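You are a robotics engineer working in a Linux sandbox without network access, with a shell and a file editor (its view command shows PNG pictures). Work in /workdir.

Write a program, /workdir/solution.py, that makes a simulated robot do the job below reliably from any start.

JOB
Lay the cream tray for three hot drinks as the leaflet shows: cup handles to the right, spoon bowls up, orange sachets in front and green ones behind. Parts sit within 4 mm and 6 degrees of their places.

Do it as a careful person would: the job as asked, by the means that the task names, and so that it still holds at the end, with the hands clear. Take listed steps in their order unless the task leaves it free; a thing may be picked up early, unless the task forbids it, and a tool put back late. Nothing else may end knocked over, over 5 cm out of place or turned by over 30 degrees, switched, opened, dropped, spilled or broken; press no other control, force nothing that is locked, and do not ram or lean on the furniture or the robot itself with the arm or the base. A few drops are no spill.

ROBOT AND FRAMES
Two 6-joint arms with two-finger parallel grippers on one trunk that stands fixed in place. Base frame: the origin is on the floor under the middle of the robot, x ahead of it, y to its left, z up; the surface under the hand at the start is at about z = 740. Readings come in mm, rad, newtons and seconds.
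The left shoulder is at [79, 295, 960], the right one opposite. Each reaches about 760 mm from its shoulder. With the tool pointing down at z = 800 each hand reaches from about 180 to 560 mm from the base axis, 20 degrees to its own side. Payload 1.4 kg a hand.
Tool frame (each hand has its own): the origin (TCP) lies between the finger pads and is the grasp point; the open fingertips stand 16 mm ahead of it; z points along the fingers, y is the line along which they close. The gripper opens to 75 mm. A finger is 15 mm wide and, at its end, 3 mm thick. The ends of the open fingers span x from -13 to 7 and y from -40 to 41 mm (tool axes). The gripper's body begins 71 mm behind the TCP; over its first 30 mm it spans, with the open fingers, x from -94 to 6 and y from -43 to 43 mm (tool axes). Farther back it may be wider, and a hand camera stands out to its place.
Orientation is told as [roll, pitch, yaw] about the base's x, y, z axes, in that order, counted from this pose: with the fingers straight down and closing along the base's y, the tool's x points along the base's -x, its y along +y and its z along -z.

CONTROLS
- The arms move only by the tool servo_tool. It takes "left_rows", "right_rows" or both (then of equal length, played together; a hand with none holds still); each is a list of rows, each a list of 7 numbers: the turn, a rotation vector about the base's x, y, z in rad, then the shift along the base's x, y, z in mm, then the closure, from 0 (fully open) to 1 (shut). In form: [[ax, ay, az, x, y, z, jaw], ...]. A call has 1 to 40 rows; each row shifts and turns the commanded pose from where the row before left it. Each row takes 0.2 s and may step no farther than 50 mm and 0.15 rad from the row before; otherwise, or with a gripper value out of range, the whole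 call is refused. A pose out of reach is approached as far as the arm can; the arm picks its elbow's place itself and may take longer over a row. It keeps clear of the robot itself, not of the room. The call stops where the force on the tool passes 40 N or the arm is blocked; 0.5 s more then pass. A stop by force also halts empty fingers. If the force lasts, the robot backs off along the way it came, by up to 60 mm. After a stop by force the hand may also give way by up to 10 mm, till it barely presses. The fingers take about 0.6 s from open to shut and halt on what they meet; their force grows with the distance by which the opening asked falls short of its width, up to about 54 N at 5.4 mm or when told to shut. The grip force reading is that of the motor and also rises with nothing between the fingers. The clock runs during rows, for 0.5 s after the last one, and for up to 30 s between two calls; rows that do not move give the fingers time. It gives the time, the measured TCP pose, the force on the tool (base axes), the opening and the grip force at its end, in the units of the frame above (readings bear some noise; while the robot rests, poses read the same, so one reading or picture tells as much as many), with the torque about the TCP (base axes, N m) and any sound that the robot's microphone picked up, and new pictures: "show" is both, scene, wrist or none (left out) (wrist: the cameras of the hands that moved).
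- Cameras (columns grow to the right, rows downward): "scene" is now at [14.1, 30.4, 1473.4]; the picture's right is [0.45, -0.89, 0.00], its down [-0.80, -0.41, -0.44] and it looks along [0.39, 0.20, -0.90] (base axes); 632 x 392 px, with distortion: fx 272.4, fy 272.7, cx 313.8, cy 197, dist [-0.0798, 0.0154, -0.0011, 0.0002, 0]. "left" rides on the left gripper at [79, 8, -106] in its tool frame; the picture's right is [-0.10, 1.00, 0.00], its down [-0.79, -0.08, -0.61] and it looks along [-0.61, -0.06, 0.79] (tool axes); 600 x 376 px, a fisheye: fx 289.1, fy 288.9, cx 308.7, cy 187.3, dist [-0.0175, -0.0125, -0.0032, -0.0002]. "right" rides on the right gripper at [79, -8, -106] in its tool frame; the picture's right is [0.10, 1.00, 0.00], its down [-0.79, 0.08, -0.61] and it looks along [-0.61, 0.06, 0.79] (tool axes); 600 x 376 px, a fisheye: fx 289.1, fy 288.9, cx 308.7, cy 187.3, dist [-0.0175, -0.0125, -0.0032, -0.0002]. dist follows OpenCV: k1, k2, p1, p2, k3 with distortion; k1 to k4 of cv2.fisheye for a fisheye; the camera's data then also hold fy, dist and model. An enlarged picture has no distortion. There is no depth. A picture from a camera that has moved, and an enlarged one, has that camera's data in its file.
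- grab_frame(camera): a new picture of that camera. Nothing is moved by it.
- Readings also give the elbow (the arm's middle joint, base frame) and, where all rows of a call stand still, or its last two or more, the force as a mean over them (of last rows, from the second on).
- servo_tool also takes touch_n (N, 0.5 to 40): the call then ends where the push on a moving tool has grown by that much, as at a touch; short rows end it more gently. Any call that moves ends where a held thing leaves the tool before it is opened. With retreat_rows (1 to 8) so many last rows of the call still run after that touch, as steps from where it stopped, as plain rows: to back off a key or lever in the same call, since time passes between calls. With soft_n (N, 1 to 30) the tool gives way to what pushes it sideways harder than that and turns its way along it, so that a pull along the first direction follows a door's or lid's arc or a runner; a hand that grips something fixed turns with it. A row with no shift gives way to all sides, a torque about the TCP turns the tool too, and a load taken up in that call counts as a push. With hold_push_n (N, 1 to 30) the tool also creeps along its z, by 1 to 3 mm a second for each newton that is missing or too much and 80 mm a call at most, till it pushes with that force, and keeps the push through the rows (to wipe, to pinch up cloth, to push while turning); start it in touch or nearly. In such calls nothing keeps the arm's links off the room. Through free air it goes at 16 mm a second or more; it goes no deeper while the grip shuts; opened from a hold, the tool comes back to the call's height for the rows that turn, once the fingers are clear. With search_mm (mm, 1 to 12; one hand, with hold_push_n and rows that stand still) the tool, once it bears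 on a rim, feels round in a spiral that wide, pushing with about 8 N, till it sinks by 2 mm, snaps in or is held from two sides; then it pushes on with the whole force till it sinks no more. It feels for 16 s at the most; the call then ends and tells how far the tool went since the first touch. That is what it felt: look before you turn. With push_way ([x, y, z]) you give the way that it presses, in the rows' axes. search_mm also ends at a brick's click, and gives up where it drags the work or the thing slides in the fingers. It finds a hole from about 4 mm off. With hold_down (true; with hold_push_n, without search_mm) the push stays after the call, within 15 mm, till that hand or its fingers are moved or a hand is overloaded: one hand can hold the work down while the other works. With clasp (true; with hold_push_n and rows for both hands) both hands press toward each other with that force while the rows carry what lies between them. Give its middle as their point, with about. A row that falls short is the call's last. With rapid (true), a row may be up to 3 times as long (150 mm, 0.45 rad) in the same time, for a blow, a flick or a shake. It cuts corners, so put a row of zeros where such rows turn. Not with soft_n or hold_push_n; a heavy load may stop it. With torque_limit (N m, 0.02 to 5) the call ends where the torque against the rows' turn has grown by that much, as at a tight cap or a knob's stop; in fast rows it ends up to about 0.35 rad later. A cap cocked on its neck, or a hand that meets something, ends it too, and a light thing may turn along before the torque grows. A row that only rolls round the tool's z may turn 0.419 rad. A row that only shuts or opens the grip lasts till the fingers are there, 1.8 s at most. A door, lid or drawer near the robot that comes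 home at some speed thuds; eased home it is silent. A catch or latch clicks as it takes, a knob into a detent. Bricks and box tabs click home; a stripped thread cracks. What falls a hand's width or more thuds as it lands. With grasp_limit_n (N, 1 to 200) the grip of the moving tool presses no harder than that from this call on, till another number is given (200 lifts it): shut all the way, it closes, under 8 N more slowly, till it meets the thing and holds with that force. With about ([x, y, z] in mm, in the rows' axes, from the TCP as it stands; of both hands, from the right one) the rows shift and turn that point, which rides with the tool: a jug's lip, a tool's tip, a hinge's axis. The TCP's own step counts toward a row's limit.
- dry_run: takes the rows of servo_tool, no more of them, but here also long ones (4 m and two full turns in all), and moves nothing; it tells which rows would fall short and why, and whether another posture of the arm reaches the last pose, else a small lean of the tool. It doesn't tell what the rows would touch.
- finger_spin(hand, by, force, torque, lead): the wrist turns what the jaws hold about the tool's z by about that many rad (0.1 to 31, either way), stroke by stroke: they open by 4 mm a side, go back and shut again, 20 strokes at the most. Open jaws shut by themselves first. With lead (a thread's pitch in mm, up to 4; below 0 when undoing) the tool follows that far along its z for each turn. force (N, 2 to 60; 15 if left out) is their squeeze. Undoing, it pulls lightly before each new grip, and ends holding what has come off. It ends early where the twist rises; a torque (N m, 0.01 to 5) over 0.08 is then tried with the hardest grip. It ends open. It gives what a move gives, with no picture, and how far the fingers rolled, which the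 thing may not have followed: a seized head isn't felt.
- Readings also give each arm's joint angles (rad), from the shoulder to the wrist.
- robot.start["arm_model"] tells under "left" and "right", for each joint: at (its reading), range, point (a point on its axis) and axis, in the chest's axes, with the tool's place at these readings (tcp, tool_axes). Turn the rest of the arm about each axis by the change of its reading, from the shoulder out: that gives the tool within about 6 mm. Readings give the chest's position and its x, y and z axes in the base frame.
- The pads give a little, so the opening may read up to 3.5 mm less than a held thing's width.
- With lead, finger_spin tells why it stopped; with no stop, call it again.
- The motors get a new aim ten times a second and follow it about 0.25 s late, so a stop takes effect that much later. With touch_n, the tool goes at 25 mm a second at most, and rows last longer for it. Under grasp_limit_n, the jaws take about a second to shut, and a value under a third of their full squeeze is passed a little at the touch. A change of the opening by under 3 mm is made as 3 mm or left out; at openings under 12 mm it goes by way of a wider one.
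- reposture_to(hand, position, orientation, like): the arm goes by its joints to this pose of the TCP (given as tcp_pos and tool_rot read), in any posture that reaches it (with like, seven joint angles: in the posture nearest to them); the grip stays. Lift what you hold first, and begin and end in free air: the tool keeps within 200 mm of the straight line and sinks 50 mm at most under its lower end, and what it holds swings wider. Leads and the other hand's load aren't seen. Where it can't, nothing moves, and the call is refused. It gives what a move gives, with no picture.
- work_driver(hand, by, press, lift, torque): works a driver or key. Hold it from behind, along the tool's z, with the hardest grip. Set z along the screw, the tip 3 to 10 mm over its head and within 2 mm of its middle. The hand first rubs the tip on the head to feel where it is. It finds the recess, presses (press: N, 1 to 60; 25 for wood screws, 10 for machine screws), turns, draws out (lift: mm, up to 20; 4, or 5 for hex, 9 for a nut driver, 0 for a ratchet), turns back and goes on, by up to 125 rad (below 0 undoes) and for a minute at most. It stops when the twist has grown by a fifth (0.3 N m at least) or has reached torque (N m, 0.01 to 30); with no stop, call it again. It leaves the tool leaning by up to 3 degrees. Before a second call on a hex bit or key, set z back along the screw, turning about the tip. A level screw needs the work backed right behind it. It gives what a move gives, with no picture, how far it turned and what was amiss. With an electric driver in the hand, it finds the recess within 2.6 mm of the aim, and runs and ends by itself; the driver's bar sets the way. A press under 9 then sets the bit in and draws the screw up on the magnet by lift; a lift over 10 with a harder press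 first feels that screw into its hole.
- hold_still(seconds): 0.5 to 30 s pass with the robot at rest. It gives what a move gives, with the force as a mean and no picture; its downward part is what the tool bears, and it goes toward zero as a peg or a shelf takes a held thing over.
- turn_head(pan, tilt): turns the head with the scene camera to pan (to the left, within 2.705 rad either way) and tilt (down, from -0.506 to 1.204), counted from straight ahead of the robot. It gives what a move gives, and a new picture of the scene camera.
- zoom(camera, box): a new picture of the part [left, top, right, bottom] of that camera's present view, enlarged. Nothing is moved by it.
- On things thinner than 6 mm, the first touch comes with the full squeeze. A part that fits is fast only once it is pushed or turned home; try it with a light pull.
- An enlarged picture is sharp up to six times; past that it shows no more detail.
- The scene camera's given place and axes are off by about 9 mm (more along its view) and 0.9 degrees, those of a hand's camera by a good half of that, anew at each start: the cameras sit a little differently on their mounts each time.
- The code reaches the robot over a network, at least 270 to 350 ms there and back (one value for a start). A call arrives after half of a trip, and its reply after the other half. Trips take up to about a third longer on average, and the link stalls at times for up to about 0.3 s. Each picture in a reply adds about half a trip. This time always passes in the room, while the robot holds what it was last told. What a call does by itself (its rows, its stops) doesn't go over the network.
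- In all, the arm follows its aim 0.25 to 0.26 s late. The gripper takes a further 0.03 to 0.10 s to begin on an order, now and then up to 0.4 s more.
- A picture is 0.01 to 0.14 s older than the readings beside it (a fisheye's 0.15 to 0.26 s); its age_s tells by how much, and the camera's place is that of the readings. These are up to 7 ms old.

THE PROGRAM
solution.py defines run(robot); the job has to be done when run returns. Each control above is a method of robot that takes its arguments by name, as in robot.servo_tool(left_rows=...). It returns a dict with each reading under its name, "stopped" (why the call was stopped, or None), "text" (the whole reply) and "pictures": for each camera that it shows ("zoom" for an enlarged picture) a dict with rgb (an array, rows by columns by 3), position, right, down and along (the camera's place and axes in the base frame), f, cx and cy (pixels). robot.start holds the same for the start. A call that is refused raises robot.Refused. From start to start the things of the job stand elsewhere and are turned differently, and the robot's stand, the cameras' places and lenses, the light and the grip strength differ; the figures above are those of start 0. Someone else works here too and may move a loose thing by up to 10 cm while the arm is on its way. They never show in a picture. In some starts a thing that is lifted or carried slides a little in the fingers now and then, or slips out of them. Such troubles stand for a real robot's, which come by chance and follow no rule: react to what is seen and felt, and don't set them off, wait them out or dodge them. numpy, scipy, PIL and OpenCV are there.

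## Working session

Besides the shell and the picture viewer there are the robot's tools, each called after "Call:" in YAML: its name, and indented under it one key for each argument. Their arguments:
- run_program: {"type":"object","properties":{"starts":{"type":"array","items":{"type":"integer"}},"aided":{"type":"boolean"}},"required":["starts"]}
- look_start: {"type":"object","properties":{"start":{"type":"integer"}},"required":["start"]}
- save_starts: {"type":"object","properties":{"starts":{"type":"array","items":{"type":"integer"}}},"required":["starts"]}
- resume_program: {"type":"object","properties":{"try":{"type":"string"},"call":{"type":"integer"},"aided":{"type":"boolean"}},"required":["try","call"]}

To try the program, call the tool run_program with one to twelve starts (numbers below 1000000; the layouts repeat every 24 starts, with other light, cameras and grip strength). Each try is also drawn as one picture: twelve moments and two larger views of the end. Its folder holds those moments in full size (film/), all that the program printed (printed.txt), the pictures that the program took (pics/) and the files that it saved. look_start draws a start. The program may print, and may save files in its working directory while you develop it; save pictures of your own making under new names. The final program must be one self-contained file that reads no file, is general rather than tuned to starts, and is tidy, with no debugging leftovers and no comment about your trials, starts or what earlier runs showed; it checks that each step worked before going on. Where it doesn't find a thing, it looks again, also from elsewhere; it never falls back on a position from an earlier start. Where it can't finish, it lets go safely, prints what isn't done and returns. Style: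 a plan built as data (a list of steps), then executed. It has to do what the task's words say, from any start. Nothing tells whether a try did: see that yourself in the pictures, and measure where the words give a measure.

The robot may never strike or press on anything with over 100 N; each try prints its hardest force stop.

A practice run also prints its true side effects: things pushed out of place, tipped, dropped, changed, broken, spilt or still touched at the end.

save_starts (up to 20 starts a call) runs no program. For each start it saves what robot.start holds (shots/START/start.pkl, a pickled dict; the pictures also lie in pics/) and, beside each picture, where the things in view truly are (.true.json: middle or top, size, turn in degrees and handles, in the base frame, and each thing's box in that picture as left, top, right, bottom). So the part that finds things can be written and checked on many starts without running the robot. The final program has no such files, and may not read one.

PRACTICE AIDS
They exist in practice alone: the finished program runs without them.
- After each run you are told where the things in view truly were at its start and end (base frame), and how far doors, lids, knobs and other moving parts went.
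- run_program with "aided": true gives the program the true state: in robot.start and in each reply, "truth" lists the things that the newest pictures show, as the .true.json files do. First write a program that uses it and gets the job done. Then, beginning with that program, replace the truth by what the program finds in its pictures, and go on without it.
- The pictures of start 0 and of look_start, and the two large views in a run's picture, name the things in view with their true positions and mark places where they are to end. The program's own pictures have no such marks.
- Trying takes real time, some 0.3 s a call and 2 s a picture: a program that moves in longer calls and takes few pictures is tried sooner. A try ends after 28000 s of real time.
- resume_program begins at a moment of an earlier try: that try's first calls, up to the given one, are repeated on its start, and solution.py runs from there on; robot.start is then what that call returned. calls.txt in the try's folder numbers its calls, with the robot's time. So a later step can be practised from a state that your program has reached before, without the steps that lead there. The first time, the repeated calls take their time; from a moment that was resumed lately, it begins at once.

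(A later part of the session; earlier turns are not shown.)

Call:
run_program:
  starts: [109,124,128,133,136,139,118,143]
  aided: true

```text
start 109: the program ran to its end; ended at 1260 s after 644 calls; force stops 0; side effects: none; picture: runs/033_start109/film.png
truly, at the start (base frame, mm): cream guest tray middle [470.0, 120.0, 768.0], turned -90.0 degrees; red saucer middle [410.0, 515.0, 759.0], turned -90.0 degrees; red cup middle [416.0, -145.0, 775.0], turned 60.0 degrees; green saucer middle [715.0, 418.0, 750.0], turned 171.0 degrees; green cup middle [316.0, -268.0, 775.0], turned -15.0 degrees; blue saucer middle [315.0, 405.0, 759.0], turned -90.0 degrees; blue cup middle [317.0, -150.0, 775.0], turned 10.0 degrees; small mesh holder middle [533.0, 592.0, 783.0], turned 5.0 degrees; little spoon middle [493.0, -312.0, 814.0], turned -90.0 degrees; little spoon middle [535.0, -312.0, 814.0], turned -90.0 degrees; little spoon middle [577.0, -312.0, 814.0], turned -90.0 degrees; green sachet middle [548.0, -227.0, 794.0], turned -90.0 degrees; green sachet middle [521.0, -157.0, 794.0], turned -90.0 degrees; purple sachet middle [575.0, -157.0, 794.0], turned -90.0 degrees; purple sachet middle [521.0, -227.0, 794.0], turned -90.0 degrees; orange sachet middle [575.0, -227.0, 794.0], turned -90.0 degrees
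truly, at the end (base frame, mm): cream guest tray middle [470.0, 120.0, 768.0], turned -90.0 degrees; red saucer middle [410.0, 515.0, 759.0], turned -90.0 degrees; red cup middle [416.0, -145.0, 775.0], turned 60.0 degrees; green saucer middle [715.0, 418.0, 750.0], turned 171.0 degrees; green cup middle [316.0, -268.0, 775.0], turned -15.0 degrees; blue saucer middle [315.0, 405.0, 759.0], turned -90.0 degrees; blue cup middle [317.0, -150.0, 775.0], turned 10.0 degrees; small mesh holder middle [542.0, 269.0, 789.0], turned -91.0 degrees; little spoon middle [565.0, 269.0, 818.0], turned -91.0 degrees; little spoon middle [530.0, 252.0, 818.0], turned 148.0 degrees; little spoon middle [532.0, 287.0, 818.0], turned 29.0 degrees; green sachet middle [548.0, -227.0, 794.0], turned -90.0 degrees; green sachet middle [521.0, -157.0, 794.0], turned -90.0 degrees; purple sachet middle [575.0, -157.0, 794.0], turned -90.0 degrees; purple sachet middle [521.0, -227.0, 794.0], turned -90.0 degrees; orange sachet middle [575.0, -227.0, 794.0], turned -90.0 degrees
Not done: spoon on the holder
hhol 1.4/0.1; sspo 3.9/4.1; sspo 1.0/2.2; sspo 2.3/2.0; sspo 0.5/0.9; <the left hand did not get the spoon>; <there is no way to bring the spoon to its place>; <there is no way to bring the spoon to its place>; hhol 1.2/0.1; hhol 1.0/1.2; <there is no way to bring the spoon to its place>; <there is no way to bring the spoon to its place>; <there is no way to bring the spoon to its place>; sspo 0.7/0.5; sspo 1.6/1.4 calls 644 clock 1259.3

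start 124: the program ran to its end; ended at 968 s after 485 calls; force stops 0; side effects: none; picture: runs/033_start124/film.png
truly, at the start (base frame, mm): cream guest tray middle [470.0, 170.0, 768.0], turned -90.0 degrees; red saucer middle [479.0, 497.0, 759.0], turned 33.0 degrees; red cup middle [416.0, -95.0, 775.0], turned 60.0 degrees; green saucer middle [650.0, 670.0, 750.0], turned -131.0 degrees; green cup middle [341.0, -207.0, 775.0], turned 0.0 degrees; blue saucer middle [300.0, 469.0, 759.0], turned -69.0 degrees; blue cup middle [317.0, -100.0, 775.0], turned 10.0 degrees; small mesh holder middle [712.0, 491.0, 776.0], turned -28.0 degrees; little spoon middle [494.0, -262.0, 814.0], turned -90.0 degrees; little spoon middle [536.0, -262.0, 814.0], turned -90.0 degrees; little spoon middle [578.0, -262.0, 814.0], turned -90.0 degrees; green sachet middle [548.0, -177.0, 794.0], turned -90.0 degrees; green sachet middle [521.0, -107.0, 794.0], turned -90.0 degrees; purple sachet middle [575.0, -107.0, 794.0], turned -90.0 degrees; purple sachet middle [521.0, -177.0, 794.0], turned -90.0 degrees; orange sachet middle [575.0, -177.0, 794.0], turned -90.0 degrees
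truly, at the end (base frame, mm): cream guest tray middle [470.0, 170.0, 768.0], turned -90.0 degrees; red saucer middle [479.0, 497.0, 759.0], turned 33.0 degrees; red cup middle [416.0, -95.0, 775.0], turned 60.0 degrees; green saucer middle [650.0, 670.0, 750.0], turned -131.0 degrees; green cup middle [341.0, -207.0, 775.0], turned 0.0 degrees; blue saucer middle [300.0, 469.0, 759.0], turned -69.0 degrees; blue cup middle [317.0, -100.0, 775.0], turned 10.0 degrees; small mesh holder middle [541.0, 319.0, 789.0], turned -89.0 degrees; little spoon middle [531.0, 302.0, 818.0], turned 152.0 degrees; little spoon middle [530.0, 337.0, 818.0], turned 30.0 degrees; little spoon middle [559.0, 320.0, 818.0], turned -90.0 degrees; green sachet middle [548.0, -177.0, 794.0], turned -90.0 degrees; green sachet middle [521.0, -107.0, 794.0], turned -90.0 degrees; purple sachet middle [575.0, -107.0, 794.0], turned -90.0 degrees; purple sachet middle [521.0, -177.0, 794.0], turned -90.0 degrees; orange sachet middle [575.0, -177.0, 794.0], turned -90.0 degrees
hhol 0.8/0.2; sspo 3.4/4.1; sspo 0.8/2.1; sspo 1.1/2.3; hhol 0.1/0.0; sspo 1.1/0.9; sspo 0.3/0.3 calls 485 clock 966.7

start 128: the program ran to its end; ended at 1653 s after 802 calls; force stops 0; side effects: none; picture: runs/033_start128/film.png
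truly, at the start (base frame, mm): cream guest tray middle [412.0, 152.0, 768.0], turned -90.0 degrees; red saucer middle [366.0, 695.0, 750.0], turned -51.0 degrees; red cup middle [359.0, -113.0, 775.0], turned 60.0 degrees; green saucer middle [453.0, 488.0, 759.0], turned 173.0 degrees; green cup middle [284.0, -245.0, 775.0], turned 50.0 degrees; blue saucer middle [257.0, 437.0, 759.0], turned -90.0 degrees; blue cup middle [260.0, -118.0, 775.0], turned 10.0 degrees; small mesh holder middle [651.0, 488.0, 776.0], turned 13.0 degrees; little spoon middle [437.0, -280.0, 814.0], turned -90.0 degrees; little spoon middle [479.0, -280.0, 814.0], turned -90.0 degrees; little spoon middle [521.0, -280.0, 814.0], turned -90.0 degrees; green sachet middle [491.0, -195.0, 794.0], turned -90.0 degrees; green sachet middle [464.0, -125.0, 794.0], turned -90.0 degrees; purple sachet middle [518.0, -125.0, 794.0], turned -90.0 degrees; purple sachet middle [464.0, -195.0, 794.0], turned -90.0 degrees; orange sachet middle [518.0, -195.0, 794.0], turned -90.0 degrees
truly, at the end (base frame, mm): cream guest tray middle [413.0, 152.0, 768.0], turned -90.0 degrees; red saucer middle [366.0, 695.0, 750.0], turned -51.0 degrees; red cup middle [359.0, -113.0, 775.0], turned 60.0 degrees; green saucer middle [453.0, 488.0, 759.0], turned 173.0 degrees; green cup middle [284.0, -245.0, 775.0], turned 50.0 degrees; blue saucer middle [257.0, 437.0, 759.0], turned -90.0 degrees; blue cup middle [260.0, -118.0, 775.0], turned 10.0 degrees; small mesh holder middle [483.0, 302.0, 789.0], turned 32.0 degrees; little spoon middle [505.0, 303.0, 818.0], turned -77.0 degrees; little spoon middle [475.0, 287.0, 818.0], turned 160.0 degrees; little spoon middle [473.0, 319.0, 818.0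], turned 26.0 degrees; green sachet middle [491.0, -195.0, 794.0], turned -90.0 degrees; green sachet middle [464.0, -125.0, 794.0], turned -90.0 degrees; purple sachet middle [518.0, -125.0, 794.0], turned -90.0 degrees; purple sachet middle [464.0, -195.0, 794.0], turned -90.0 degrees; orange sachet middle [518.0, -195.0, 794.0], turned -90.0 degrees
Not done: spoon on the holder
Not done: spoon on the holder
hhol 0.8/3.2; sspo 2.8/3.2; sspo 0.7/1.3; sspo 1.6/1.9; sspo 0.6/1.9; sspo 5.3/5.6; sspo 2.9/3.6; hhol 1.1/0.4; <the spoon is not where it should be>; <the left hand did not get the spoon>; <the holder is not where it should be>; <the left hand did not get the spoon>; <the left hand did not get the spoon>; <the spoon is not where it should be>; <the left hand did not get the spoon> calls 802 clock 1651.5

start 133: the program ran to its end; ended at 879 s after 458 calls; force stops 0; side effects: none; picture: runs/033_start133/film.png
truly, at the start (base frame, mm): cream guest tray middle [470.0, 120.0, 768.0], turned -90.0 degrees; red saucer middle [410.0, 515.0, 759.0], turned -90.0 degrees; red cup middle [416.0, -145.0, 775.0], turned 60.0 degrees; green saucer middle [715.0, 418.0, 750.0], turned 171.0 degrees; green cup middle [316.0, -268.0, 775.0], turned -15.0 degrees; blue saucer middle [315.0, 405.0, 759.0], turned -90.0 degrees; blue cup middle [317.0, -150.0, 775.0], turned 10.0 degrees; small mesh holder middle [533.0, 592.0, 783.0], turned 5.0 degrees; little spoon middle [493.0, -312.0, 814.0], turned -90.0 degrees; little spoon middle [535.0, -312.0, 814.0], turned -90.0 degrees; little spoon middle [577.0, -312.0, 814.0], turned -90.0 degrees; green sachet middle [548.0, -227.0, 794.0], turned -90.0 degrees; green sachet middle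 [521.0, -157.0, 794.0], turned -90.0 degrees; purple sachet middle [575.0, -157.0, 794.0], turned -90.0 degrees; purple sachet middle [521.0, -227.0, 794.0], turned -90.0 degrees; orange sachet middle [575.0, -227.0, 794.0], turned -90.0 degrees
truly, at the end (base frame, mm): cream guest tray middle [470.0, 120.0, 768.0], turned -90.0 degrees; red saucer middle [410.0, 515.0, 759.0], turned -90.0 degrees; red cup middle [416.0, -145.0, 775.0], turned 60.0 degrees; green saucer middle [715.0, 418.0, 750.0], turned 171.0 degrees; green cup middle [316.0, -268.0, 775.0], turned -15.0 degrees; blue saucer middle [315.0, 405.0, 759.0], turned -90.0 degrees; blue cup middle [317.0, -150.0, 775.0], turned 10.0 degrees; small mesh holder middle [540.0, 269.0, 789.0], turned -91.0 degrees; little spoon middle [562.0, 268.0, 818.0], turned -89.0 degrees; little spoon middle [531.0, 252.0, 818.0], turned 149.0 degrees; little spoon middle [531.0, 286.0, 818.0], turned 29.0 degrees; green sachet middle [548.0, -227.0, 794.0], turned -90.0 degrees; green sachet middle [521.0, -157.0, 794.0], turned -90.0 degrees; purple sachet middle [575.0, -157.0, 794.0], turned -90.0 degrees; purple sachet middle [521.0, -227.0, 794.0], turned -90.0 degrees; orange sachet middle [575.0, -227.0, 794.0], turned -90.0 degrees
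hhol 1.1/1.4; sspo 4.0/3.5; sspo 0.0/1.8; sspo 2.1/2.2; sspo 0.4/0.4; sspo 0.1/0.3 calls 458 clock 878.2

start 136: the program ran to its end; ended at 1189 s after 595 calls; force stops 0; side effects: none; picture: runs/033_start136/film.png
truly, at the start (base frame, mm): cream guest tray middle [418.0, 208.0, 768.0], turned -90.0 degrees; red saucer middle [364.0, 655.0, 759.0], turned 178.0 degrees; red cup middle [365.0, -57.0, 775.0], turned 60.0 degrees; green saucer middle [469.0, 487.0, 759.0], turned 88.0 degrees; green cup middle [266.0, -181.0, 775.0], turned -15.0 degrees; blue saucer middle [282.0, 497.0, 759.0], turned 109.0 degrees; blue cup middle [266.0, -62.0, 775.0], turned 10.0 degrees; small mesh holder middle [583.0, 608.0, 781.0], turned 97.0 degrees; little spoon middle [443.0, -224.0, 814.0], turned -90.0 degrees; little spoon middle [485.0, -224.0, 814.0], turned -90.0 degrees; little spoon middle [527.0, -224.0, 814.0], turned -90.0 degrees; green sachet middle [497.0, -139.0, 794.0], turned -90.0 degrees; green sachet middle [470.0, -69.0, 794.0], turned -90.0 degrees; purple sachet middle [524.0, -69.0, 794.0], turned -90.0 degrees; purple sachet middle [470.0, -139.0, 794.0], turned -90.0 degrees; orange sachet middle [524.0, -139.0, 794.0], turned -90.0 degrees
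truly, at the end (base frame, mm): cream guest tray middle [418.0, 208.0, 768.0], turned -90.0 degrees; red saucer middle [364.0, 655.0, 759.0], turned 178.0 degrees; red cup middle [365.0, -57.0, 775.0], turned 60.0 degrees; green saucer middle [469.0, 487.0, 759.0], turned 88.0 degrees; green cup middle [266.0, -181.0, 775.0], turned -15.0 degrees; blue saucer middle [282.0, 497.0, 759.0], turned 109.0 degrees; blue cup middle [266.0, -62.0, 775.0], turned 10.0 degrees; small mesh holder middle [490.0, 356.0, 789.0], turned 30.0 degrees; little spoon middle [510.0, 355.0, 818.0], turned -89.0 degrees; little spoon middle [479.0, 339.0, 818.0], turned 147.0 degrees; little spoon middle [481.0, 374.0, 818.0], turned 31.0 degrees; green sachet middle [497.0, -139.0, 794.0], turned -90.0 degrees; green sachet middle [470.0, -69.0, 794.0], turned -90.0 degrees; purple sachet middle [524.0, -69.0, 794.0], turned -90.0 degrees; purple sachet middle [470.0, -139.0, 794.0], turned -90.0 degrees; orange sachet middle [524.0, -139.0, 794.0], turned -90.0 degrees
hhol 0.5/0.5; sspo 2.0/2.4; sspo 0.4/1.3; sspo 0.6/0.6; sspo 0.4/1.4; sspo 2.4/1.9; hhol 1.2/1.2; sspo 2.3/2.1; hhol 0.5/0.1 calls 595 clock 1187.8

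start 139: the program ran to its end; ended at 1228 s after 601 calls; force stops 0; side effects: none; picture: runs/033_start139/film.png
truly, at the start (base frame, mm): cream guest tray middle [469.0, 240.0, 768.0], turned -89.0 degrees; red saucer middle [480.0, 780.0, 750.0], turned -91.0 degrees; red cup middle [417.0, -25.0, 775.0], turned 61.0 degrees; green saucer middle [502.0, 512.0, 759.0], turned 92.0 degrees; green cup middle [319.0, -149.0, 775.0], turned -14.0 degrees; blue saucer middle [311.0, 524.0, 759.0], turned -89.0 degrees; blue cup middle [318.0, -31.0, 775.0], turned 11.0 degrees; small mesh holder middle [700.0, 599.0, 776.0], turned -66.0 degrees; little spoon middle [496.0, -191.0, 814.0], turned -89.0 degrees; little spoon middle [538.0, -191.0, 814.0], turned -89.0 degrees; little spoon middle [580.0, -191.0, 814.0], turned -89.0 degrees; green sachet middle [550.0, -106.0, 794.0], turned -89.0 degrees; green sachet middle [522.0, -36.0, 794.0], turned -89.0 degrees; purple sachet middle [576.0, -36.0, 794.0], turned -89.0 degrees; purple sachet middle [523.0, -106.0, 794.0], turned -89.0 degrees; orange sachet middle [577.0, -106.0, 794.0], turned -89.0 degrees
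truly, at the end (base frame, mm): cream guest tray middle [469.0, 240.0, 768.0], turned -89.0 degrees; red saucer middle [480.0, 780.0, 750.0], turned -91.0 degrees; red cup middle [417.0, -25.0, 775.0], turned 61.0 degrees; green saucer middle [502.0, 512.0, 759.0], turned 92.0 degrees; green cup middle [319.0, -149.0, 775.0], turned -14.0 degrees; blue saucer middle [311.0, 524.0, 759.0], turned -89.0 degrees; blue cup middle [318.0, -31.0, 775.0], turned 11.0 degrees; small mesh holder middle [540.0, 389.0, 789.0], turned -85.0 degrees; little spoon middle [563.0, 391.0, 818.0], turned -84.0 degrees; little spoon middle [530.0, 372.0, 818.0], turned 155.0 degrees; little spoon middle [529.0, 405.0, 818.0], turned 33.0 degrees; green sachet middle [550.0, -106.0, 794.0], turned -89.0 degrees; green sachet middle [522.0, -36.0, 794.0], turned -89.0 degrees; purple sachet middle [576.0, -36.0, 794.0], turned -89.0 degrees; purple sachet middle [523.0, -106.0, 794.0], turned -89.0 degrees; orange sachet middle [577.0, -106.0, 794.0], turned -89.0 degrees
Not done: spoon on the holder
hhol 1.2/0.7; sspo 2.6/2.8; sspo 0.5/2.5; sspo 0.3/0.4; sspo 0.6/0.5; hhol 0.8/0.5; hhol 1.5/3.1; hhol 1.1/1.2; <the left hand did not get the spoon>; <there is no way to bring the spoon to its place>; <there is no way to bring the spoon to its place> calls 601 clock 1222.3

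start 118: the program ran to its end; ended at 926 s after 477 calls; force stops 0; side effects: none; picture: runs/033_start118/film.png
truly, at the start (base frame, mm): cream guest tray middle [470.0, 133.0, 768.0], turned -90.0 degrees; red saucer middle [380.0, 605.0, 757.0], turned -128.0 degrees; red cup middle [415.0, -132.0, 775.0], turned 60.0 degrees; green saucer middle [536.0, 423.0, 759.0], turned -90.0 degrees; green cup middle [315.0, -255.0, 775.0], turned -15.0 degrees; blue saucer middle [374.0, 422.0, 759.0], turned -122.0 degrees; blue cup middle [316.0, -136.0, 775.0], turned 10.0 degrees; small mesh holder middle [625.0, 537.0, 783.0], turned 69.0 degrees; little spoon middle [492.0, -299.0, 814.0], turned -90.0 degrees; little spoon middle [534.0, -299.0, 814.0], turned -90.0 degrees; little spoon middle [576.0, -299.0, 814.0], turned -90.0 degrees; green sachet middle [547.0, -214.0, 794.0], turned -90.0 degrees; green sachet middle [520.0, -144.0, 794.0], turned -90.0 degrees; purple sachet middle [574.0, -144.0, 794.0], turned -90.0 degrees; purple sachet middle [520.0, -214.0, 794.0], turned -90.0 degrees; orange sachet middle [574.0, -214.0, 794.0], turned -90.0 degrees
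truly, at the end (base frame, mm): cream guest tray middle [470.0, 133.0, 768.0], turned -90.0 degrees; red saucer middle [380.0, 605.0, 757.0], turned -128.0 degrees; red cup middle [415.0, -132.0, 775.0], turned 60.0 degrees; green saucer middle [536.0, 423.0, 759.0], turned -90.0 degrees; green cup middle [315.0, -255.0, 775.0], turned -15.0 degrees; blue saucer middle [374.0, 422.0, 759.0], turned -122.0 degrees; blue cup middle [316.0, -136.0, 775.0], turned 10.0 degrees; small mesh holder middle [542.0, 281.0, 789.0], turned 31.0 degrees; little spoon middle [562.0, 282.0, 818.0], turned -87.0 degrees; little spoon middle [532.0, 265.0, 818.0], turned 152.0 degrees; little spoon middle [532.0, 298.0, 818.0], turned 31.0 degrees; green sachet middle [547.0, -214.0, 794.0], turned -90.0 degrees; green sachet middle [520.0, -144.0, 794.0], turned -90.0 degrees; purple sachet middle [574.0, -144.0, 794.0], turned -90.0 degrees; purple sachet middle [520.0, -214.0, 794.0], turned -90.0 degrees; orange sachet middle [574.0, -214.0, 794.0], turned -90.0 degrees
hhol 0.9/0.7; sspo 2.8/2.8; sspo 1.6/2.4; sspo 1.3/1.7; sspo 2.1/2.4; sspo 0.5/0.6 calls 477 clock 924.5

start 143: the program ran to its end; ended at 791 s after 399 calls; force stops 0; side effects: none; picture: runs/033_start143/film.png
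truly, at the start (base frame, mm): cream guest tray middle [470.0, 220.0, 768.0], turned -90.0 degrees; red saucer middle [410.0, 615.0, 759.0], turned -90.0 degrees; red cup middle [416.0, -45.0, 775.0], turned 60.0 degrees; green saucer middle [578.0, 554.0, 759.0], turned 57.0 degrees; green cup middle [287.0, -181.0, 775.0], turned -94.0 degrees; blue saucer middle [315.0, 505.0, 759.0], turned -90.0 degrees; blue cup middle [317.0, -50.0, 775.0], turned 10.0 degrees; small mesh holder middle [473.0, 733.0, 776.0], turned -7.0 degrees; little spoon middle [494.0, -212.0, 814.0], turned -90.0 degrees; little spoon middle [536.0, -212.0, 814.0], turned -90.0 degrees; little spoon middle [578.0, -212.0, 814.0], turned -90.0 degrees; green sachet middle [548.0, -127.0, 794.0], turned -90.0 degrees; green sachet middle [521.0, -57.0, 794.0], turned -90.0 degrees; purple sachet middle [575.0, -57.0, 794.0], turned -90.0 degrees; purple sachet middle [521.0, -127.0, 794.0], turned -90.0 degrees; orange sachet middle [575.0, -127.0, 794.0], turned -90.0 degrees
truly, at the end (base frame, mm): cream guest tray middle [470.0, 220.0, 768.0], turned -90.0 degrees; red saucer middle [410.0, 615.0, 759.0], turned -90.0 degrees; red cup middle [416.0, -45.0, 775.0], turned 60.0 degrees; green saucer middle [578.0, 554.0, 759.0], turned 57.0 degrees; green cup middle [287.0, -181.0, 775.0], turned -94.0 degrees; blue saucer middle [315.0, 505.0, 759.0], turned -90.0 degrees; blue cup middle [317.0, -50.0, 775.0], turned 10.0 degrees; small mesh holder middle [541.0, 369.0, 789.0], turned -86.0 degrees; little spoon middle [558.0, 370.0, 818.0], turned -84.0 degrees; little spoon middle [536.0, 126.0, 763.0], turned -76.0 degrees; little spoon middle [532.0, 351.0, 818.0], turned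 154.0 degrees; green sachet middle [548.0, -127.0, 794.0], turned -90.0 degrees; green sachet middle [521.0, -57.0, 794.0], turned -90.0 degrees; purple sachet middle [575.0, -57.0, 794.0], turned -90.0 degrees; purple sachet middle [521.0, -127.0, 794.0], turned -90.0 degrees; orange sachet middle [575.0, -127.0, 794.0], turned -90.0 degrees
Not done: spoon on the holder
hhol 0.3/1.4; sspo 2.2/2.8; sspo 1.6/3.9; sspo 0.6/0.7; <the spoon slipped from the left hand>; <FOUND spoon False>; <the spoon cannot be found>; <FOUND spoon False>; <the spoon cannot be found>; <FOUND spoon False> calls 399 clock 785.9
```

```bash
cd /workdir; f() { awk '/===== spoon 1/{n++} n>=3' runs/033_start$1/log.txt | grep -v '^doubts\|^  lower\|at rim\|put cost\|approach\|released' | cut -c1-200; }; f 128 | head -150
```

```text
===== spoon 1 call 391 clock 731.2 cpu 66
route spoon 27.4 right True True
L066 c394 cam[0.2 0.5 0.3 0.0 0.0 -0.0] sspo 0.98/64 [-0.2 -0.1 -0.0 -0.2 0.3 1.2] ssta 0.97/136 [0.1 -0.1 -0.1 -0.0 0.0 -0.0] tray 0.00/0
L067 c396 cam[0.0 -0.2 -0.0 -0.0 0.0 -0.0] sspo 0.96/23 [-0.1 0.0 -0.0 -0.1 -0.0 0.0] ssta 0.97/58 [-0.0 0.4 0.1 -0.0 -0.0 0.0] tray 0.00/0
L068 c403 cam[-0.0 0.2 0.1 -0.0 0.0 -0.0] sspo 0.90/20 [-0.0 -0.0 0.0 0.2 0.0 0.4] ssta 1.00/44 [0.1 -0.2 -0.0 0.0 -0.0 0.0] tray 0.00/0
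  at [-0.6 -0.3  0.3  0.2  0.2  0.8] [-0.6 -0.7  0.3]
  width 3.0
L069 c415 cam[-0.0 0.2 0.0 -0.0 0.0 -0.0] sspo 0.72/18 [0.3 0.0 0.0 0.2 -0.5 0.3] tray 0.70/7
  meeting 21.22
L070 c418 cam[0.5 -0.1 -0.7 -0.3 0.1 -0.1] sspo 0.91/70 [1.3 0.1 -0.0 0.1 -0.7 0.3] tray 0.98/719
L071 c421 cam[-0.0 -0.0 -0.2 0.0 0.0 -0.0] sspo 0.90/101 [-0.4 0.4 0.7 0.0 -0.0 0.1] tray 0.98/377
L072 c424 cam[0.3 -0.1 -0.1 0.0 0.0 -0.0] sspo 0.88/100 [-0.2 0.2 0.3 0.1 -0.0 1.2] tray 0.98/385
L073 c431 cam[0.1 -0.0 -0.0 0.0 -0.0 -0.0] sspo 0.88/50 [-0.1 0.0 0.0 0.0 0.0 0.4] tray 0.00/0
  at [ 0.0  0.3 -0.1  0.8  0.3  3.2] [-2.1  1.3  1.1]
  width 4.5
L074 c441 cam[0.1 -0.0 0.1 -0.0 -0.0 0.0] sspo 0.91/99 [-0.0 -0.2 -0.1 0.1 0.1 -1.1] tray 0.97/384
L075 c446 cam[-0.0 0.0 0.1 -0.0 -0.0 0.0] hhol 0.77/31 [0.2 -0.2 -0.0 -0.0 -0.0 -0.1] sspo 0.92/49 [0.1 -0.2 -0.1 0.2 0.2 -1.1] tray 0.90/258
L076 c452 cam[0.0 0.1 0.1 -0.0 -0.0 0.0] sspo 0.92/49 [0.3 -0.1 0.1 0.2 0.2 -1.3] tray 0.92/251
L077 c466 cam[0.2 -0.2 0.4 -0.0 -0.1 -0.0] sspo 0.88/24 [0.3 -0.1 0.1 0.2 0.3 -1.3] tray 0.97/35
L078! c475 cam[-0.1 0.3 -0.2 0.1 -0.0 -0.0] sspo 1.00/35 [0.2 -0.7 0.1 -2.6 -4.8 1.0] tray 0.91/297
placed spoon 5.3/5.6 mine 57.7 166.9 68.1 126.8 5.4 TRUE 55.0 167.0 69.0 129.0 5.0
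measure L079 holder 0.70/128 #1 0.65 mine 71.2 149.5 40.2 11.2 0.0 TRUE 71.0 149.0 40.0 131.0 0.0
measure L079 spoon 0.86/21 #0 0.86 mine 88.5 153.2 68.2 9.2 1.8 TRUE 88.0 153.0 69.0 10.0 2.0
measure L079 spoon 0.96/28 #3 0.75 mine 64.4 128.1 68.1 -106.5 3.8 TRUE 64.0 128.0 69.0 252.0 4.0
measure L079 spoon 0.93/28 #5 0.77 mine 54.0 164.4 68.1 157.4 4.9 TRUE 55.0 167.0 69.0 129.0 5.0
L080! c479 cam[0.1 -0.5 -0.0 -0.1 -0.0 0.0] hhol 0.56/163 [-0.1 0.0 -0.0 0.0 0.0 -0.3] tray 0.97/149
inspect L080 holder 12 90 mine 71.2 149.5 40.2 10.9 0.0 TRUE 71.0 149.0 40.0 131.0 0.0
inspect L080 spoon 12 90 mine 88.4 153.2 68.2 8.9 1.8 TRUE 88.0 153.0 69.0 10.0 2.0
inspect L080 spoon 12 90 mine 64.1 127.7 68.1 -107.2 4.2 TRUE 64.0 128.0 69.0 252.0 4.0
inspect L080 spoon 12 90 mine 54.1 164.2 68.1 157.1 4.7 TRUE 55.0 167.0 69.0 129.0 5.0
L081! c481 cam[-0.2 0.3 -0.1 0.0 0.1 0.1] hhol 0.52/168 [-0.3 -0.4 0.2 -0.0 0.0 -0.5] tray 0.91/373
inspect L081 holder 12 -90 mine 70.9 149.1 40.4 10.4 0.0 TRUE 71.0 149.0 40.0 131.0 0.0
inspect L081 spoon 12 -90 mine 88.4 152.7 68.4 8.7 1.6 TRUE 88.0 153.0 69.0 10.0 2.0
inspect L081 spoon 12 -90 mine 63.9 127.3 68.3 -107.6 4.2 TRUE 64.0 128.0 69.0 252.0 4.0
inspect L081 spoon 12 -90 mine 53.4 163.9 68.3 156.8 5.1 TRUE 55.0 167.0 69.0 129.0 5.0
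===== spoon 2 call 484 clock 915.8 cpu 77
route spoon 2.2 left True False
L082 c487 cam[0.1 -0.2 0.0 -0.0 -0.0 0.0] sspo 0.69/45 [0.0 -0.0 0.0 0.2 0.2 0.6] hhol 0.70/230 [-0.1 0.2 0.1 -0.0 0.0 -0.1] tray 0.94/371
L083! c489 cam[-0.2 -0.1 -0.1 0.0 0.0 -0.0] sspo 0.61/33 [0.1 -0.0 0.0 -0.0 -0.0 -0.2] hhol 0.73/133 [0.1 -0.0 0.0 -0.0 0.0 0.5] tray 0.93/58
L084! c497 cam[-0.0 0.1 0.1 0.0 0.0 -0.0] sspo 0.53/34 [-0.0 -0.0 -0.0 0.0 -0.1 0.1] hhol 0.76/131 [-0.0 -0.0 0.1 0.0 0.0 -0.2] tray 0.96/52
  at [-0.3 -0.2  0.2 -0.5  0.4 -0.7] [-0.3 -0.1  0.3]
  width 4.5
L085 c507 cam[-0.6 -0.0 -0.3 0.0 0.1 -0.0] sspo 0.81/52 [-0.4 0.1 -0.1 0.7 -1.3 -1.4] tray 0.70/7
L086! c510 cam[0.2 -0.7 -0.0 -0.1 -0.0 0.0] hhol 0.63/199 [0.8 0.4 0.4 -0.0 0.0 2.2] sspo 0.83/52 [0.1 -0.0 0.1 0.6 0.9 -1.1] tray 0.93/331
L087 c516 cam[0.1 0.1 0.2 -0.0 -0.0 0.0] sspo 0.81/59 [0.0 0.0 0.1 0.6 0.4 -1.2] tray 0.92/347
L088! c529 cam[-0.3 -1.0 -0.1 -0.1 -0.0 -0.0] sspo 0.59/22 [-0.0 -0.0 -0.0 0.3 0.2 -0.4] tray 0.96/101
L089 c538 cam[-0.1 0.7 0.1 0.1 0.0 0.0] sspo 0.92/53 [-0.2 -0.3 -0.0 1.3 -2.1 -0.8] tray 0.95/443
placed spoon 2.9/3.6 mine 57.1 162.1 69.2 130.1 2.5 TRUE 57.0 164.0 69.0 129.0 2.0
measure L090 holder 0.75/132 #0 0.75 mine 72.8 150.3 41.3 14.9 0.0 TRUE 72.0 151.0 40.0 135.0 0.0
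measure L090 spoon 0.83/29 #4 0.62 mine 88.3 153.8 69.1 11.6 3.9 TRUE 89.0 155.0 69.0 27.0 5.0
measure L090 spoon 0.93/29 #10 0.75 mine 67.2 128.3 69.3 -161.5 4.0 TRUE 67.0 128.0 69.0 265.0 4.0
measure L090 spoon 0.93/27 #0 0.93 mine 57.0 162.3 69.2 132.4 2.3 TRUE 57.0 164.0 69.0 129.0 2.0
L091! c542 cam[-0.2 -0.3 0.2 -0.0 0.0 -0.0] hhol 0.51/140 [0.3 2.4 -0.3 1.4 0.3 0.7] tray 0.96/138
inspect L091 holder 12 90 mine 73.2 151.8 40.9 15.6 0.0 TRUE 72.0 151.0 40.0 135.0 0.0
inspect L091 spoon 12 90 mine 89.0 154.8 68.8 12.2 4.4 TRUE 89.0 155.0 69.0 27.0 5.0
inspect L091 spoon 12 90 mine 67.9 129.7 68.9 -160.8 4.0 TRUE 67.0 128.0 69.0 265.0 4.0
inspect L091 spoon 12 90 mine 57.8 162.6 69.2 133.6 3.1 TRUE 57.0 164.0 69.0 129.0 2.0
L092! c544 cam[-0.3 0.1 -0.1 0.0 0.0 0.0] hhol 0.55/152 [-0.3 -0.9 0.6 -0.1 0.0 -2.2] tray 0.91/387
inspect L092 holder 12 -90 mine 73.0 151.0 41.5 13.4 0.0 TRUE 72.0 151.0 40.0 135.0 0.0
inspect L092 spoon 12 -90 mine 88.9 153.4 69.3 10.0 4.4 TRUE 89.0 155.0 69.0 27.0 5.0
inspect L092 spoon 12 -90 mine 66.9 129.2 69.5 -163.0 4.0 TRUE 67.0 128.0 69.0 265.0 4.0
inspect L092 spoon 12 -90 mine 57.9 163.5 69.8 130.5 2.4 TRUE 57.0 164.0 69.0 129.0 2.0
===== holder 2 call 547 clock 1038.3 cpu 85
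route holder 4.1 left True A
L093 c551 cam[-0.2 0.5 0.2 -0.0 -0.1 -0.0] hhol 0.76/175 [0.1 -0.4 -1.0 -0.0 0.0 0.3] tray 0.92/808
L094 c553 cam[-0.1 0.2 -0.1 -0.1 -0.0 -0.0] hhol 0.93/43 [-0.0 0.0 -0.1 0.0 -0.0 -0.3] tray 0.91/404
L095 c563 cam[-0.0 0.1 -0.0 -0.0 -0.0 0.0] hhol 0.89/44 [-0.0 0.1 0.0 -0.0 0.0 0.0] tray 0.91/324
  at [-0.4 -0.1  0.6  0.5  0.7  1.0] [-0.9  0.1  0.9]
  width 71.5
L096 c565 cam[-0.0 -0.0 -0.0 0.0 -0.0 0.0] hhol 0.91/44 [0.1 0.1 -0.2 -0.1 0.3 0.2] tray 0.92/327
  turn [ -0.7  -2.6   0.1  -0.3  -0.1 -13.4] [-2.4  0.4  1.9] mine 73.1 151.1 40.5 13.4 0.4 TRUE 72.0 151.0 40.0 135.0 0.0
L097 c571 cam[0.2 0.5 -0.3 -0.0 -0.0 0.0] hhol 0.89/44 [-0.0 0.3 -0.6 -0.1 0.2 0.1] tray 0.90/304
  turn [-1.4 -0.0 -0.0 -0.2  0.3 -1.2] [2.2 1.1 2.2] mine 73.5 148.6 40.6 1.2 0.3 TRUE 72.0 150.0 40.0 123.0 0.0
L098 c573 cam[-0.1 0.3 -0.1 0.0 -0.0 0.0] hhol 0.70/44 [-0.5 0.7 0.0 -0.0 0.2 -0.1] tray 0.91/306
  turn [ 0.0  0.2 -0.5 -0.3 -0.2 -0.1] [-1.5 -1.0 -0.9] mine 72.4 148.3 41.1 0.1 0.4 TRUE 70.0 149.0 40.0 122.0 1.0
L099 c583 cam[-0.5 -0.2 -0.1 -0.0 0.1 -0.0] hhol 0.77/180 [-0.5 1.1 -0.6 -0.3 -0.6 0.3] tray 0.93/756
placed holder 1.1/0.4 mine 71.5 149.5 40.6 0.4 0.0 TRUE 70.0 150.0 40.0 122.0 0.0
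measure L100 holder 0.75/136 #1 0.71 mine 71.9 150.1 40.6 6.1 0.0 TRUE 70.0 150.0 40.0 122.0 0.0
measure L100 spoon 0.93/27 #3 0.67 mine 92.6 152.2 68.7 5.1 2.1 TRUE 92.0 151.0 69.0 13.0 0.0
measure L100 spoon 0.86/29 #8 0.71 mine 63.6 127.0 68.2 149.3 6.2 TRUE 61.0 133.0 69.0 254.0 0.0
measure L100 spoon 0.83/23 #0 0.83 mine 61.9 166.4 68.9 122.2 1.0 TRUE 60.0 167.0 69.0 116.0 0.0
L101! c587 cam[0.0 -0.5 0.1 -0.1 -0.0 -0.0] hhol 0.48/142 [-0.3 -0.3 0.0 -0.0 0.0 0.0] tray 0.95/150
inspect L101 holder 12 90 mine 71.6 149.8 40.6 6.1 0.0 TRUE 70.0 150.0 40.0 122.0 0.0
inspect L101 spoon 12 90 mine 92.4 151.9 68.7 5.6 2.1 TRUE 92.0 151.0 69.0 13.0 0.0
inspect L101 spoon 12 90 mine 63.3 126.7 68.2 149.3 6.2 TRUE 61.0 133.0 69.0 254.0 0.0
inspect L101 spoon 12 90 mine 61.7 166.2 68.9 122.3 1.0 TRUE 60.0 167.0 69.0 116.0 0.0
L102! c589 cam[-0.2 0.2 -0.2 0.1 0.0 0.1] hhol 0.54/140 [-0.3 -0.3 0.2 -0.0 0.0 -0.2] tray 0.91/465
inspect L102 holder 12 -90 mine 71.3 149.5 40.8 5.9 0.0 TRUE 70.0 150.0 40.0 122.0 0.0
inspect L102 spoon 12 -90 mine 92.5 151.5 68.9 5.6 2.2 TRUE 92.0 151.0 69.0 13.0 0.0
inspect L102 spoon 12 -90 mine 63.2 126.5 68.4 149.3 6.1 TRUE 61.0 133.0 69.0 254.0 0.0
inspect L102 spoon 12 -90 mine 61.3 166.2 69.1 121.8 0.7 TRUE 60.0 167.0 69.0 116.0 0.0
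===== spoon 3 call 592 clock 1134.2 cpu 90
route spoon 7.0 left True False
L103! c596 cam[-0.1 0.3 0.0 0.0 -0.0 0.0] sspo 0.71/49 [-0.2 0.0 0.0 1.4 -2.6 -1.3] hhol 0.60/294 [-0.6 -0.7 0.3 -0.6 0.5 -0.9] tray 0.95/892
L104! c598 cam[-0.2 -0.1 -0.2 0.0 0.0 0.0] sspo 0.45/20 [-0.0 0.1 -0.0 0.1 0.4 0.3] hhol 0.53/159 [0.0 0.1 -0.0 0.0 -0.0 0.5] tray 0.95/465
L105! c605 cam[-0.3 -0.7 0.1 -0.0 -0.0 -0.0] sspo 0.41/22 [-0.0 -0.0 0.0 0.3 0.1 -0.1] hhol 0.56/156 [0.1 0.1 0.0 0.0 -0.0 0.4] tray 0.95/425
measure L106 holder 0.74/152 #0 0.74 mine 70.9 149.4 41.1 3.0 0.0 TRUE 70.0 150.0 40.0 122.0 0.0
measure L106 spoon 0.93/28 #0 0.93 mine 91.8 151.1 69.0 4.8 1.1 TRUE 92.0 151.0 69.0 13.0 0.0
measure L106 spoon 0.89/28 #0 0.89 mine 58.9 125.7 68.7 145.5 7.6 TRUE 61.0 133.0 69.0 254.0 0.0
measure L106 spoon 0.96/25 #0 0.96 mine 61.4 166.6 69.3 117.1 0.2 TRUE 60.0 167.0 69.0 116.0 0.0
L107! c617 cam[-0.1 -0.4 0.1 -0.0 0.0 -0.0] hhol 0.43/150 [0.0 -0.0 -0.0 0.0 0.0 0.7] tray 0.96/146
inspect L107 holder 12 90 mine 70.9 149.3 41.1 3.7 0.0 TRUE 70.0 150.0 40.0 122.0 0.0
inspect L107 spoon 12 90 mine 91.8 151.3 69.0 5.9 1.2 TRUE 92.0 151.0 69.0 13.0 0.0
inspect L107 spoon 12 90 mine 59.2 125.4 68.7 146.3 7.7 TRUE 61.0 133.0 69.0 254.0 0.0
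inspect L107 spoon 12 90 mine 61.1 166.3 69.3 117.9 0.3 TRUE 60.0 167.0 69.0 116.0 0.0
L108! c619 cam[-0.3 -0.0 -0.1 0.0 0.0 0.1] hhol 0.43/139 [0.1 -0.0 0.0 -0.0 -0.0 -1.5] tray 0.90/381
inspect L108 holder 12 -90 mine 71.1 149.3 41.2 2.2 0.0 TRUE 70.0 150.0 40.0 122.0 0.0
inspect L108 spoon 12 -90 mine 92.0 150.8 69.1 4.4 1.2 TRUE 92.0 151.0 69.0 13.0 0.0
inspect L108 spoon 12 -90 mine 58.8 125.7 68.7 144.8 7.7 TRUE 61.0 133.0 69.0 254.0 0.0
inspect L108 spoon 12 -90 mine 61.6 166.4 69.3 116.5 0.4 TRUE 60.0 167.0 69.0 116.0 0.0
===== spoon 4 call 622 clock 1214.0 cpu 96
route spoon 13.0 left False False
L109! c625 cam[-0.0 -0.3 0.1 -0.0 -0.0 -0.1] sspo 0.78/49 [-0.1 -0.3 -0.0 1.1 -3.9 -0.6] hhol 0.68/287 [-0.8 -0.6 -0.5 -1.0 1.1 1.4] tray 0.93/647
L110! c627 cam[-0.2 0.4 -0.1 0.0 0.0 0.0] sspo 0.70/23 [0.0 0.0 -0.0 0.2 -0.2 -1.2] hhol 0.58/145 [0.1 -0.1 0.2 -0.0 -0.0 -0.0] tray 0.87/222
L111 c634 cam[0.0 -0.6 0.1 -0.0 -0.0 -0.0] sspo 0.76/25 [-0.1 0.1 0.0 -0.1 0.1 -0.4] hhol 0.68/110 [-0.1 0.1 -0.0 0.0 -0.0 0.1] tray 0.90/211
  at [-0.1  0.5 -0.1  0.1  0.2 -2.1] [ 0.4 -0.4  1.2]
  width 0.0
TROUBLE Trouble('the left hand did not get the spoon') call 636 carry_out:2456 pick:2074 take:2060
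measure L112 holder 0.76/143 #1 0.74 mine 71.2 149.7 40.8 4.8 0.0 TRUE 70.0 150.0 40.0 122.0 0.0
measure L112 spoon 0.93/29 #0 0.93 mine 92.0 151.6 68.3 7.8 1.4 TRUE 92.0 151.0 69.0 13.0 0.0
measure L112 spoon 0.93/27 #0 0.93 mine 55.7 124.0 68.4 145.3 10.0 TRUE 60.0 132.0 69.0 247.0 0.0
measure L112 spoon 0.92/24 #0 0.92 mine 61.0 166.0 68.9 118.5 0.4 TRUE 60.0 167.0 69.0 116.0 0.0
L113! c648 cam[-0.2 -0.5 0.1 -0.0 0.0 -0.1] hhol 0.44/157 [0.0 -0.0 -0.0 0.0 -0.0 -0.5] tray 0.96/149
inspect L113 holder 12 90 mine 71.2 149.7 40.8 4.3 0.0 TRUE 70.0 150.0 40.0 122.0 0.0
inspect L113 spoon 12 90 mine 91.8 151.4 68.3 6.9 1.3 TRUE 92.0 151.0 69.0 13.0 0.0
inspect L113 spoon 12 90 mine 55.0 124.1 68.4 144.1 10.3 TRUE 60.0 132.0 69.0 247.0 0.0
inspect L113 spoon 12 90 mine 61.4 166.2 68.9 118.4 0.5 TRUE 60.0 167.0 69.0 116.0 0.0
L114! c650 cam[-0.1 0.2 -0.1 -0.0 0.0 0.1] hhol 0.53/148 [-0.1 -0.3 0.2 -0.0 0.0 1.1] tray 0.91/382
inspect L114 holder 12 -90 mine 71.1 149.4 41.0 5.4 0.0 TRUE 70.0 150.0 40.0 122.0 0.0
inspect L114 spoon 12 -90 mine 92.0 151.3 68.5 8.9 1.6 TRUE 92.0 151.0 69.0 13.0 0.0
inspect L114 spoon 12 -90 mine 55.4 123.5 68.6 145.1 10.3 TRUE 60.0 132.0 69.0 247.0 0.0
inspect L114 spoon 12 -90 mine 61.0 165.9 69.0 118.7 0.6 TRUE 60.0 167.0 69.0 116.0 0.0
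===== spoon 5 call 653 clock 1285.4 cpu 102
route spoon 12.4 left True False
L115! c657 cam[-0.1 0.1 -0.2 0.0 0.0 0.0] sspo 0.47/19 [-0.0 0.0 -0.0 -0.0 0.0 -0.0] hhol 0.61/236 [0.0 0.0 0.2 -0.0 -0.0 0.0] tray 0.95/868
L116! c659 cam[-0.1 -0.4 0.1 -0.1 -0.0 -0.0] sspo 0.65/23 [0.1 -0.2 -0.0 2.0 2.1 0.2] hhol 0.42/148 [-0.1 2.1 0.2 1.3 0.0 -1.7] tray 0.94/450
measure L117 holder 0.75/145 #0 0.75 mine 70.7 149.5 41.2 3.6 0.0 TRUE 70.0 150.0 40.0 122.0 0.0
measure L117 spoon 0.90/29 #0 0.90 mine 91.6 151.3 68.7 7.2 1.2 TRUE 92.0 151.0 69.0 13.0 0.0
measure L117 spoon 0.88/26 #0 0.88 mine 53.4 123.1 68.6 143.1 11.5 TRUE 60.0 132.0 69.0 247.0 0.0
measure L117 spoon 0.96/25 #0 0.96 mine 60.7 166.3 69.3 116.0 0.2 TRUE 60.0 167.0 69.0 116.0 0.0
L118! c671 cam[-0.1 -0.4 0.1 -0.0 0.0 -0.0] hhol 0.54/152 [-8.3 -8.4 -1.1 2.3 -3.3 0.3] tray 0.97/126
inspect L118 holder 12 90 mine 60.4 139.7 40.1 3.9 4.0 TRUE 70.0 150.0 40.0 122.0 0.0
inspect L118 spoon 12 90 mine 79.4 140.4 68.8 7.4 3.9 TRUE 92.0 151.0 69.0 13.0 0.0
inspect L118 spoon 12 90 mine 41.6 112.1 65.3 143.5 15.4 TRUE 60.0 132.0 69.0 247.0 0.0
inspect L118 spoon 12 90 mine 48.9 155.0 68.2 116.6 3.8 TRUE 60.0 167.0 69.0 116.0 0.0
L119! c673 cam[-0.1 0.0 -0.0 0.0 -0.0 0.1] hhol 0.47/146 [9.8 8.0 -1.0 -1.7 2.1 -3.5] tray 0.90/377
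inspect L119 holder 12 -90 mine 71.4 148.9 39.2 0.4 0.0 TRUE 70.0 150.0 40.0 122.0 0.0
inspect L119 spoon 12 -90 mine 91.5 148.9 67.1 4.7 1.6 TRUE 92.0 151.0 69.0 13.0 0.0
inspect L119 spoon 12 -90 mine 52.6 123.4 66.5 140.0 11.5 TRUE 60.0 132.0 69.0 247.0 0.0
inspect L119 spoon 12 -90 mine 62.2 165.9 67.1 114.1 0.8 TRUE 60.0 167.0 69.0 116.0 0.0
```

```bash
cd /workdir; cat dev/mm.py; python3 dev/mm.py 2 033_start128:080a 033_start128:081a; grep -A22 '^L075' runs/033_start128/log.txt | cut -c1-180 | head -30
```

```text
import sys,cv2,glob,numpy as np
# mm.py cols  run:name[:x0,y0,x1,y1[:scale]] ...
cols=int(sys.argv[1]);ims=[];run=box=None;s=1
for a in sys.argv[2:]:
    p=a.split(':')
    if p[0]: run=glob.glob(f'/workdir/runs/{p[0]}')[0]
    if len(p)>2: box=list(map(int,p[2].split(','))) if p[2] else None
    if len(p)>3: s=float(p[3])
    n=p[1];f=f'{run}/pics/{n}.png' if '_' in n else f'{run}/{n}' if '.' in n else f'{run}/look{n if n[-1] in "abcd" else n+"a"}.jpg'
    im=cv2.imread(f)
    if '_' in n: im=(255*(im/255.)**.75).astype(np.uint8)
    if box: im=im[box[1]:box[3],box[0]:box[2]]
    im=cv2.resize(im,None,fx=s,fy=s,interpolation=cv2.INTER_AREA if s<1 else cv2.INTER_CUBIC);cv2.putText(im,n,(4,16),0,.55,(0,255,0),1);ims.append(im)
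H=max(i.shape[0] for i in ims);W=max(i.shape[1] for i in ims)
M=np.zeros((H*((len(ims)+cols-1)//cols),W*cols,3),np.uint8)
for k,i in enumerate(ims): M[k//cols*H:k//cols*H+i.shape[0],k%cols*W:k%cols*W+i.shape[1]]=i
f=min(1,1500/M.shape[1]);cv2.imwrite('/workdir/m.png',cv2.resize(M,None,fx=f,fy=f,interpolation=cv2.INTER_AREA))
L075 c446 cam[-0.0 0.0 0.1 -0.0 -0.0 0.0] hhol 0.77/31 [0.2 -0.2 -0.0 -0.0 -0.0 -0.1] sspo 0.92/49 [0.1 -0.2 -0.1 0.2 0.2 -1.1] tray 0.90/258
  lower 82.0 [ 5.5 -1.8  1.1  0.2 -0.6 -0.2] [0.1 0.8 0.8] mine 73.4 148.5 40.8 6.6 0.0 TRUE 73.0 149.0 40.0 126.0 0.0
L076 c452 cam[0.0 0.1 0.1 -0.0 -0.0 0.0] sspo 0.92/49 [0.3 -0.1 0.1 0.2 0.2 -1.3] tray 0.92/251
  lower 59.8 [-1.1  0.9 -1.9  0.2  0.5  0.3] [-0.9  1.7  0.4] mine 73.5 148.4 40.7 6.5 0.0 TRUE 73.0 149.0 40.0 126.0 0.0
  at rim [-0.2 -0.2  0.2 -0.0  0.2  0.3]
L077 c466 cam[0.2 -0.2 0.4 -0.0 -0.1 -0.0] sspo 0.88/24 [0.3 -0.1 0.1 0.2 0.3 -1.3] tray 0.97/35
  lower 0 [ 0.8  1.4 -2.7  0.5  1.4 -0.4] [-0.8  0.4  0.2] mine 73.7 149.0 40.5 6.2 0.0 TRUE 71.0 149.0 40.0 131.0 0.0
  released 24.0
L078! c475 cam[-0.1 0.3 -0.2 0.1 -0.0 -0.0] sspo 1.00/35 [0.2 -0.7 0.1 -2.6 -4.8 1.0] tray 0.91/297
placed spoon 5.3/5.6 mine 57.7 166.9 68.1 126.8 5.4 TRUE 55.0 167.0 69.0 129.0 5.0
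measure L079 holder 0.70/128 #1 0.65 mine 71.2 149.5 40.2 11.2 0.0 TRUE 71.0 149.0 40.0 131.0 0.0
measure L079 spoon 0.86/21 #0 0.86 mine 88.5 153.2 68.2 9.2 1.8 TRUE 88.0 153.0 69.0 10.0 2.0
measure L079 spoon 0.96/28 #3 0.75 mine 64.4 128.1 68.1 -106.5 3.8 TRUE 64.0 128.0 69.0 252.0 4.0
measure L079 spoon 0.93/28 #5 0.77 mine 54.0 164.4 68.1 157.4 4.9 TRUE 55.0 167.0 69.0 129.0 5.0
L080! c479 cam[0.1 -0.5 -0.0 -0.1 -0.0 0.0] hhol 0.56/163 [-0.1 0.0 -0.0 0.0 0.0 -0.3] tray 0.97/149
inspect L080 holder 12 90 mine 71.2 149.5 40.2 10.9 0.0 TRUE 71.0 149.0 40.0 131.0 0.0
inspect L080 spoon 12 90 mine 88.4 153.2 68.2 8.9 1.8 TRUE 88.0 153.0 69.0 10.0 2.0
inspect L080 spoon 12 90 mine 64.1 127.7 68.1 -107.2 4.2 TRUE 64.0 128.0 69.0 252.0 4.0
inspect L080 spoon 12 90 mine 54.1 164.2 68.1 157.1 4.7 TRUE 55.0 167.0 69.0 129.0 5.0
L081! c481 cam[-0.2 0.3 -0.1 0.0 0.1 0.1] hhol 0.52/168 [-0.3 -0.4 0.2 -0.0 0.0 -0.5] tray 0.91/373
inspect L081 holder 12 -90 mine 70.9 149.1 40.4 10.4 0.0 TRUE 71.0 149.0 40.0 131.0 0.0
inspect L081 spoon 12 -90 mine 88.4 152.7 68.4 8.7 1.6 TRUE 88.0 153.0 69.0 10.0 2.0
inspect L081 spoon 12 -90 mine 63.9 127.3 68.3 -107.6 4.2 TRUE 64.0 128.0 69.0 252.0 4.0
```

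View /workdir/m.png

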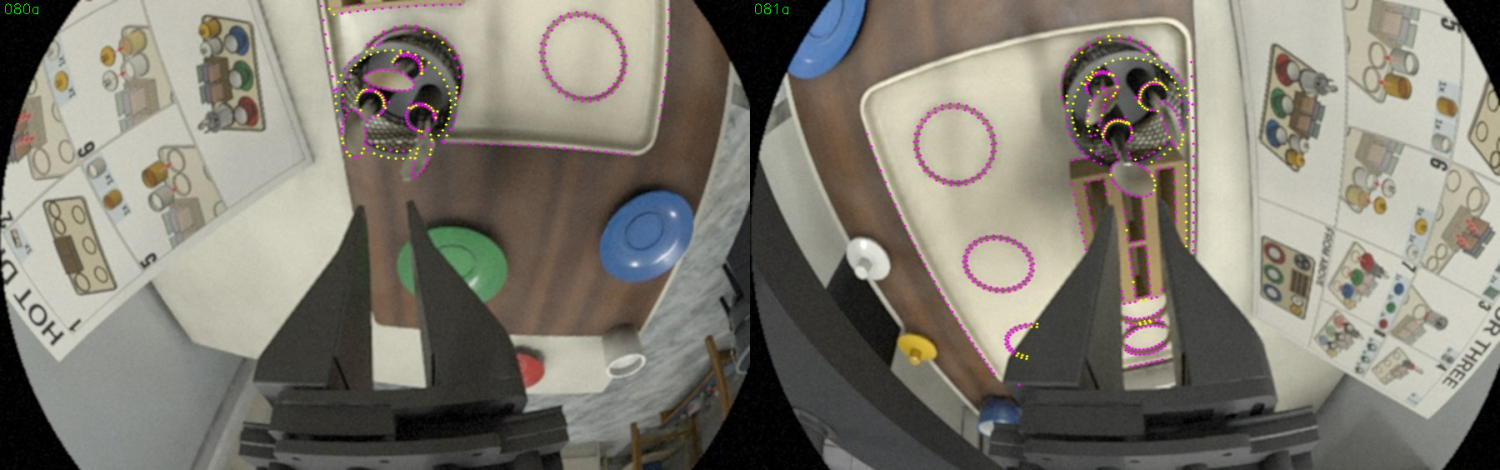

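```bash
cd /workdir; python3 dev/mm.py 2 033_start128:080a:370,10,600,240:3.2 033_start128:081a:340,20,570,250 033_start128:079a:300,250,640,590:2.16 033_start128:078a:330,60,590,320:2.8; ls runs/033_start128/pics | sed -n '95,112p' | tr '\n' ' '
```

```text
103_left.json 103_left.png 110_left.json 110_left.png 118_zoom.json 118_zoom.png 119_left.json 119_left.png 121_zoom.json 121_zoom.png 122_zoom.json 122_zoom.png 124_zoom.json 124_zoom.png 128_zoom.json 128_zoom.png 129_right.json 129_right.png 
```

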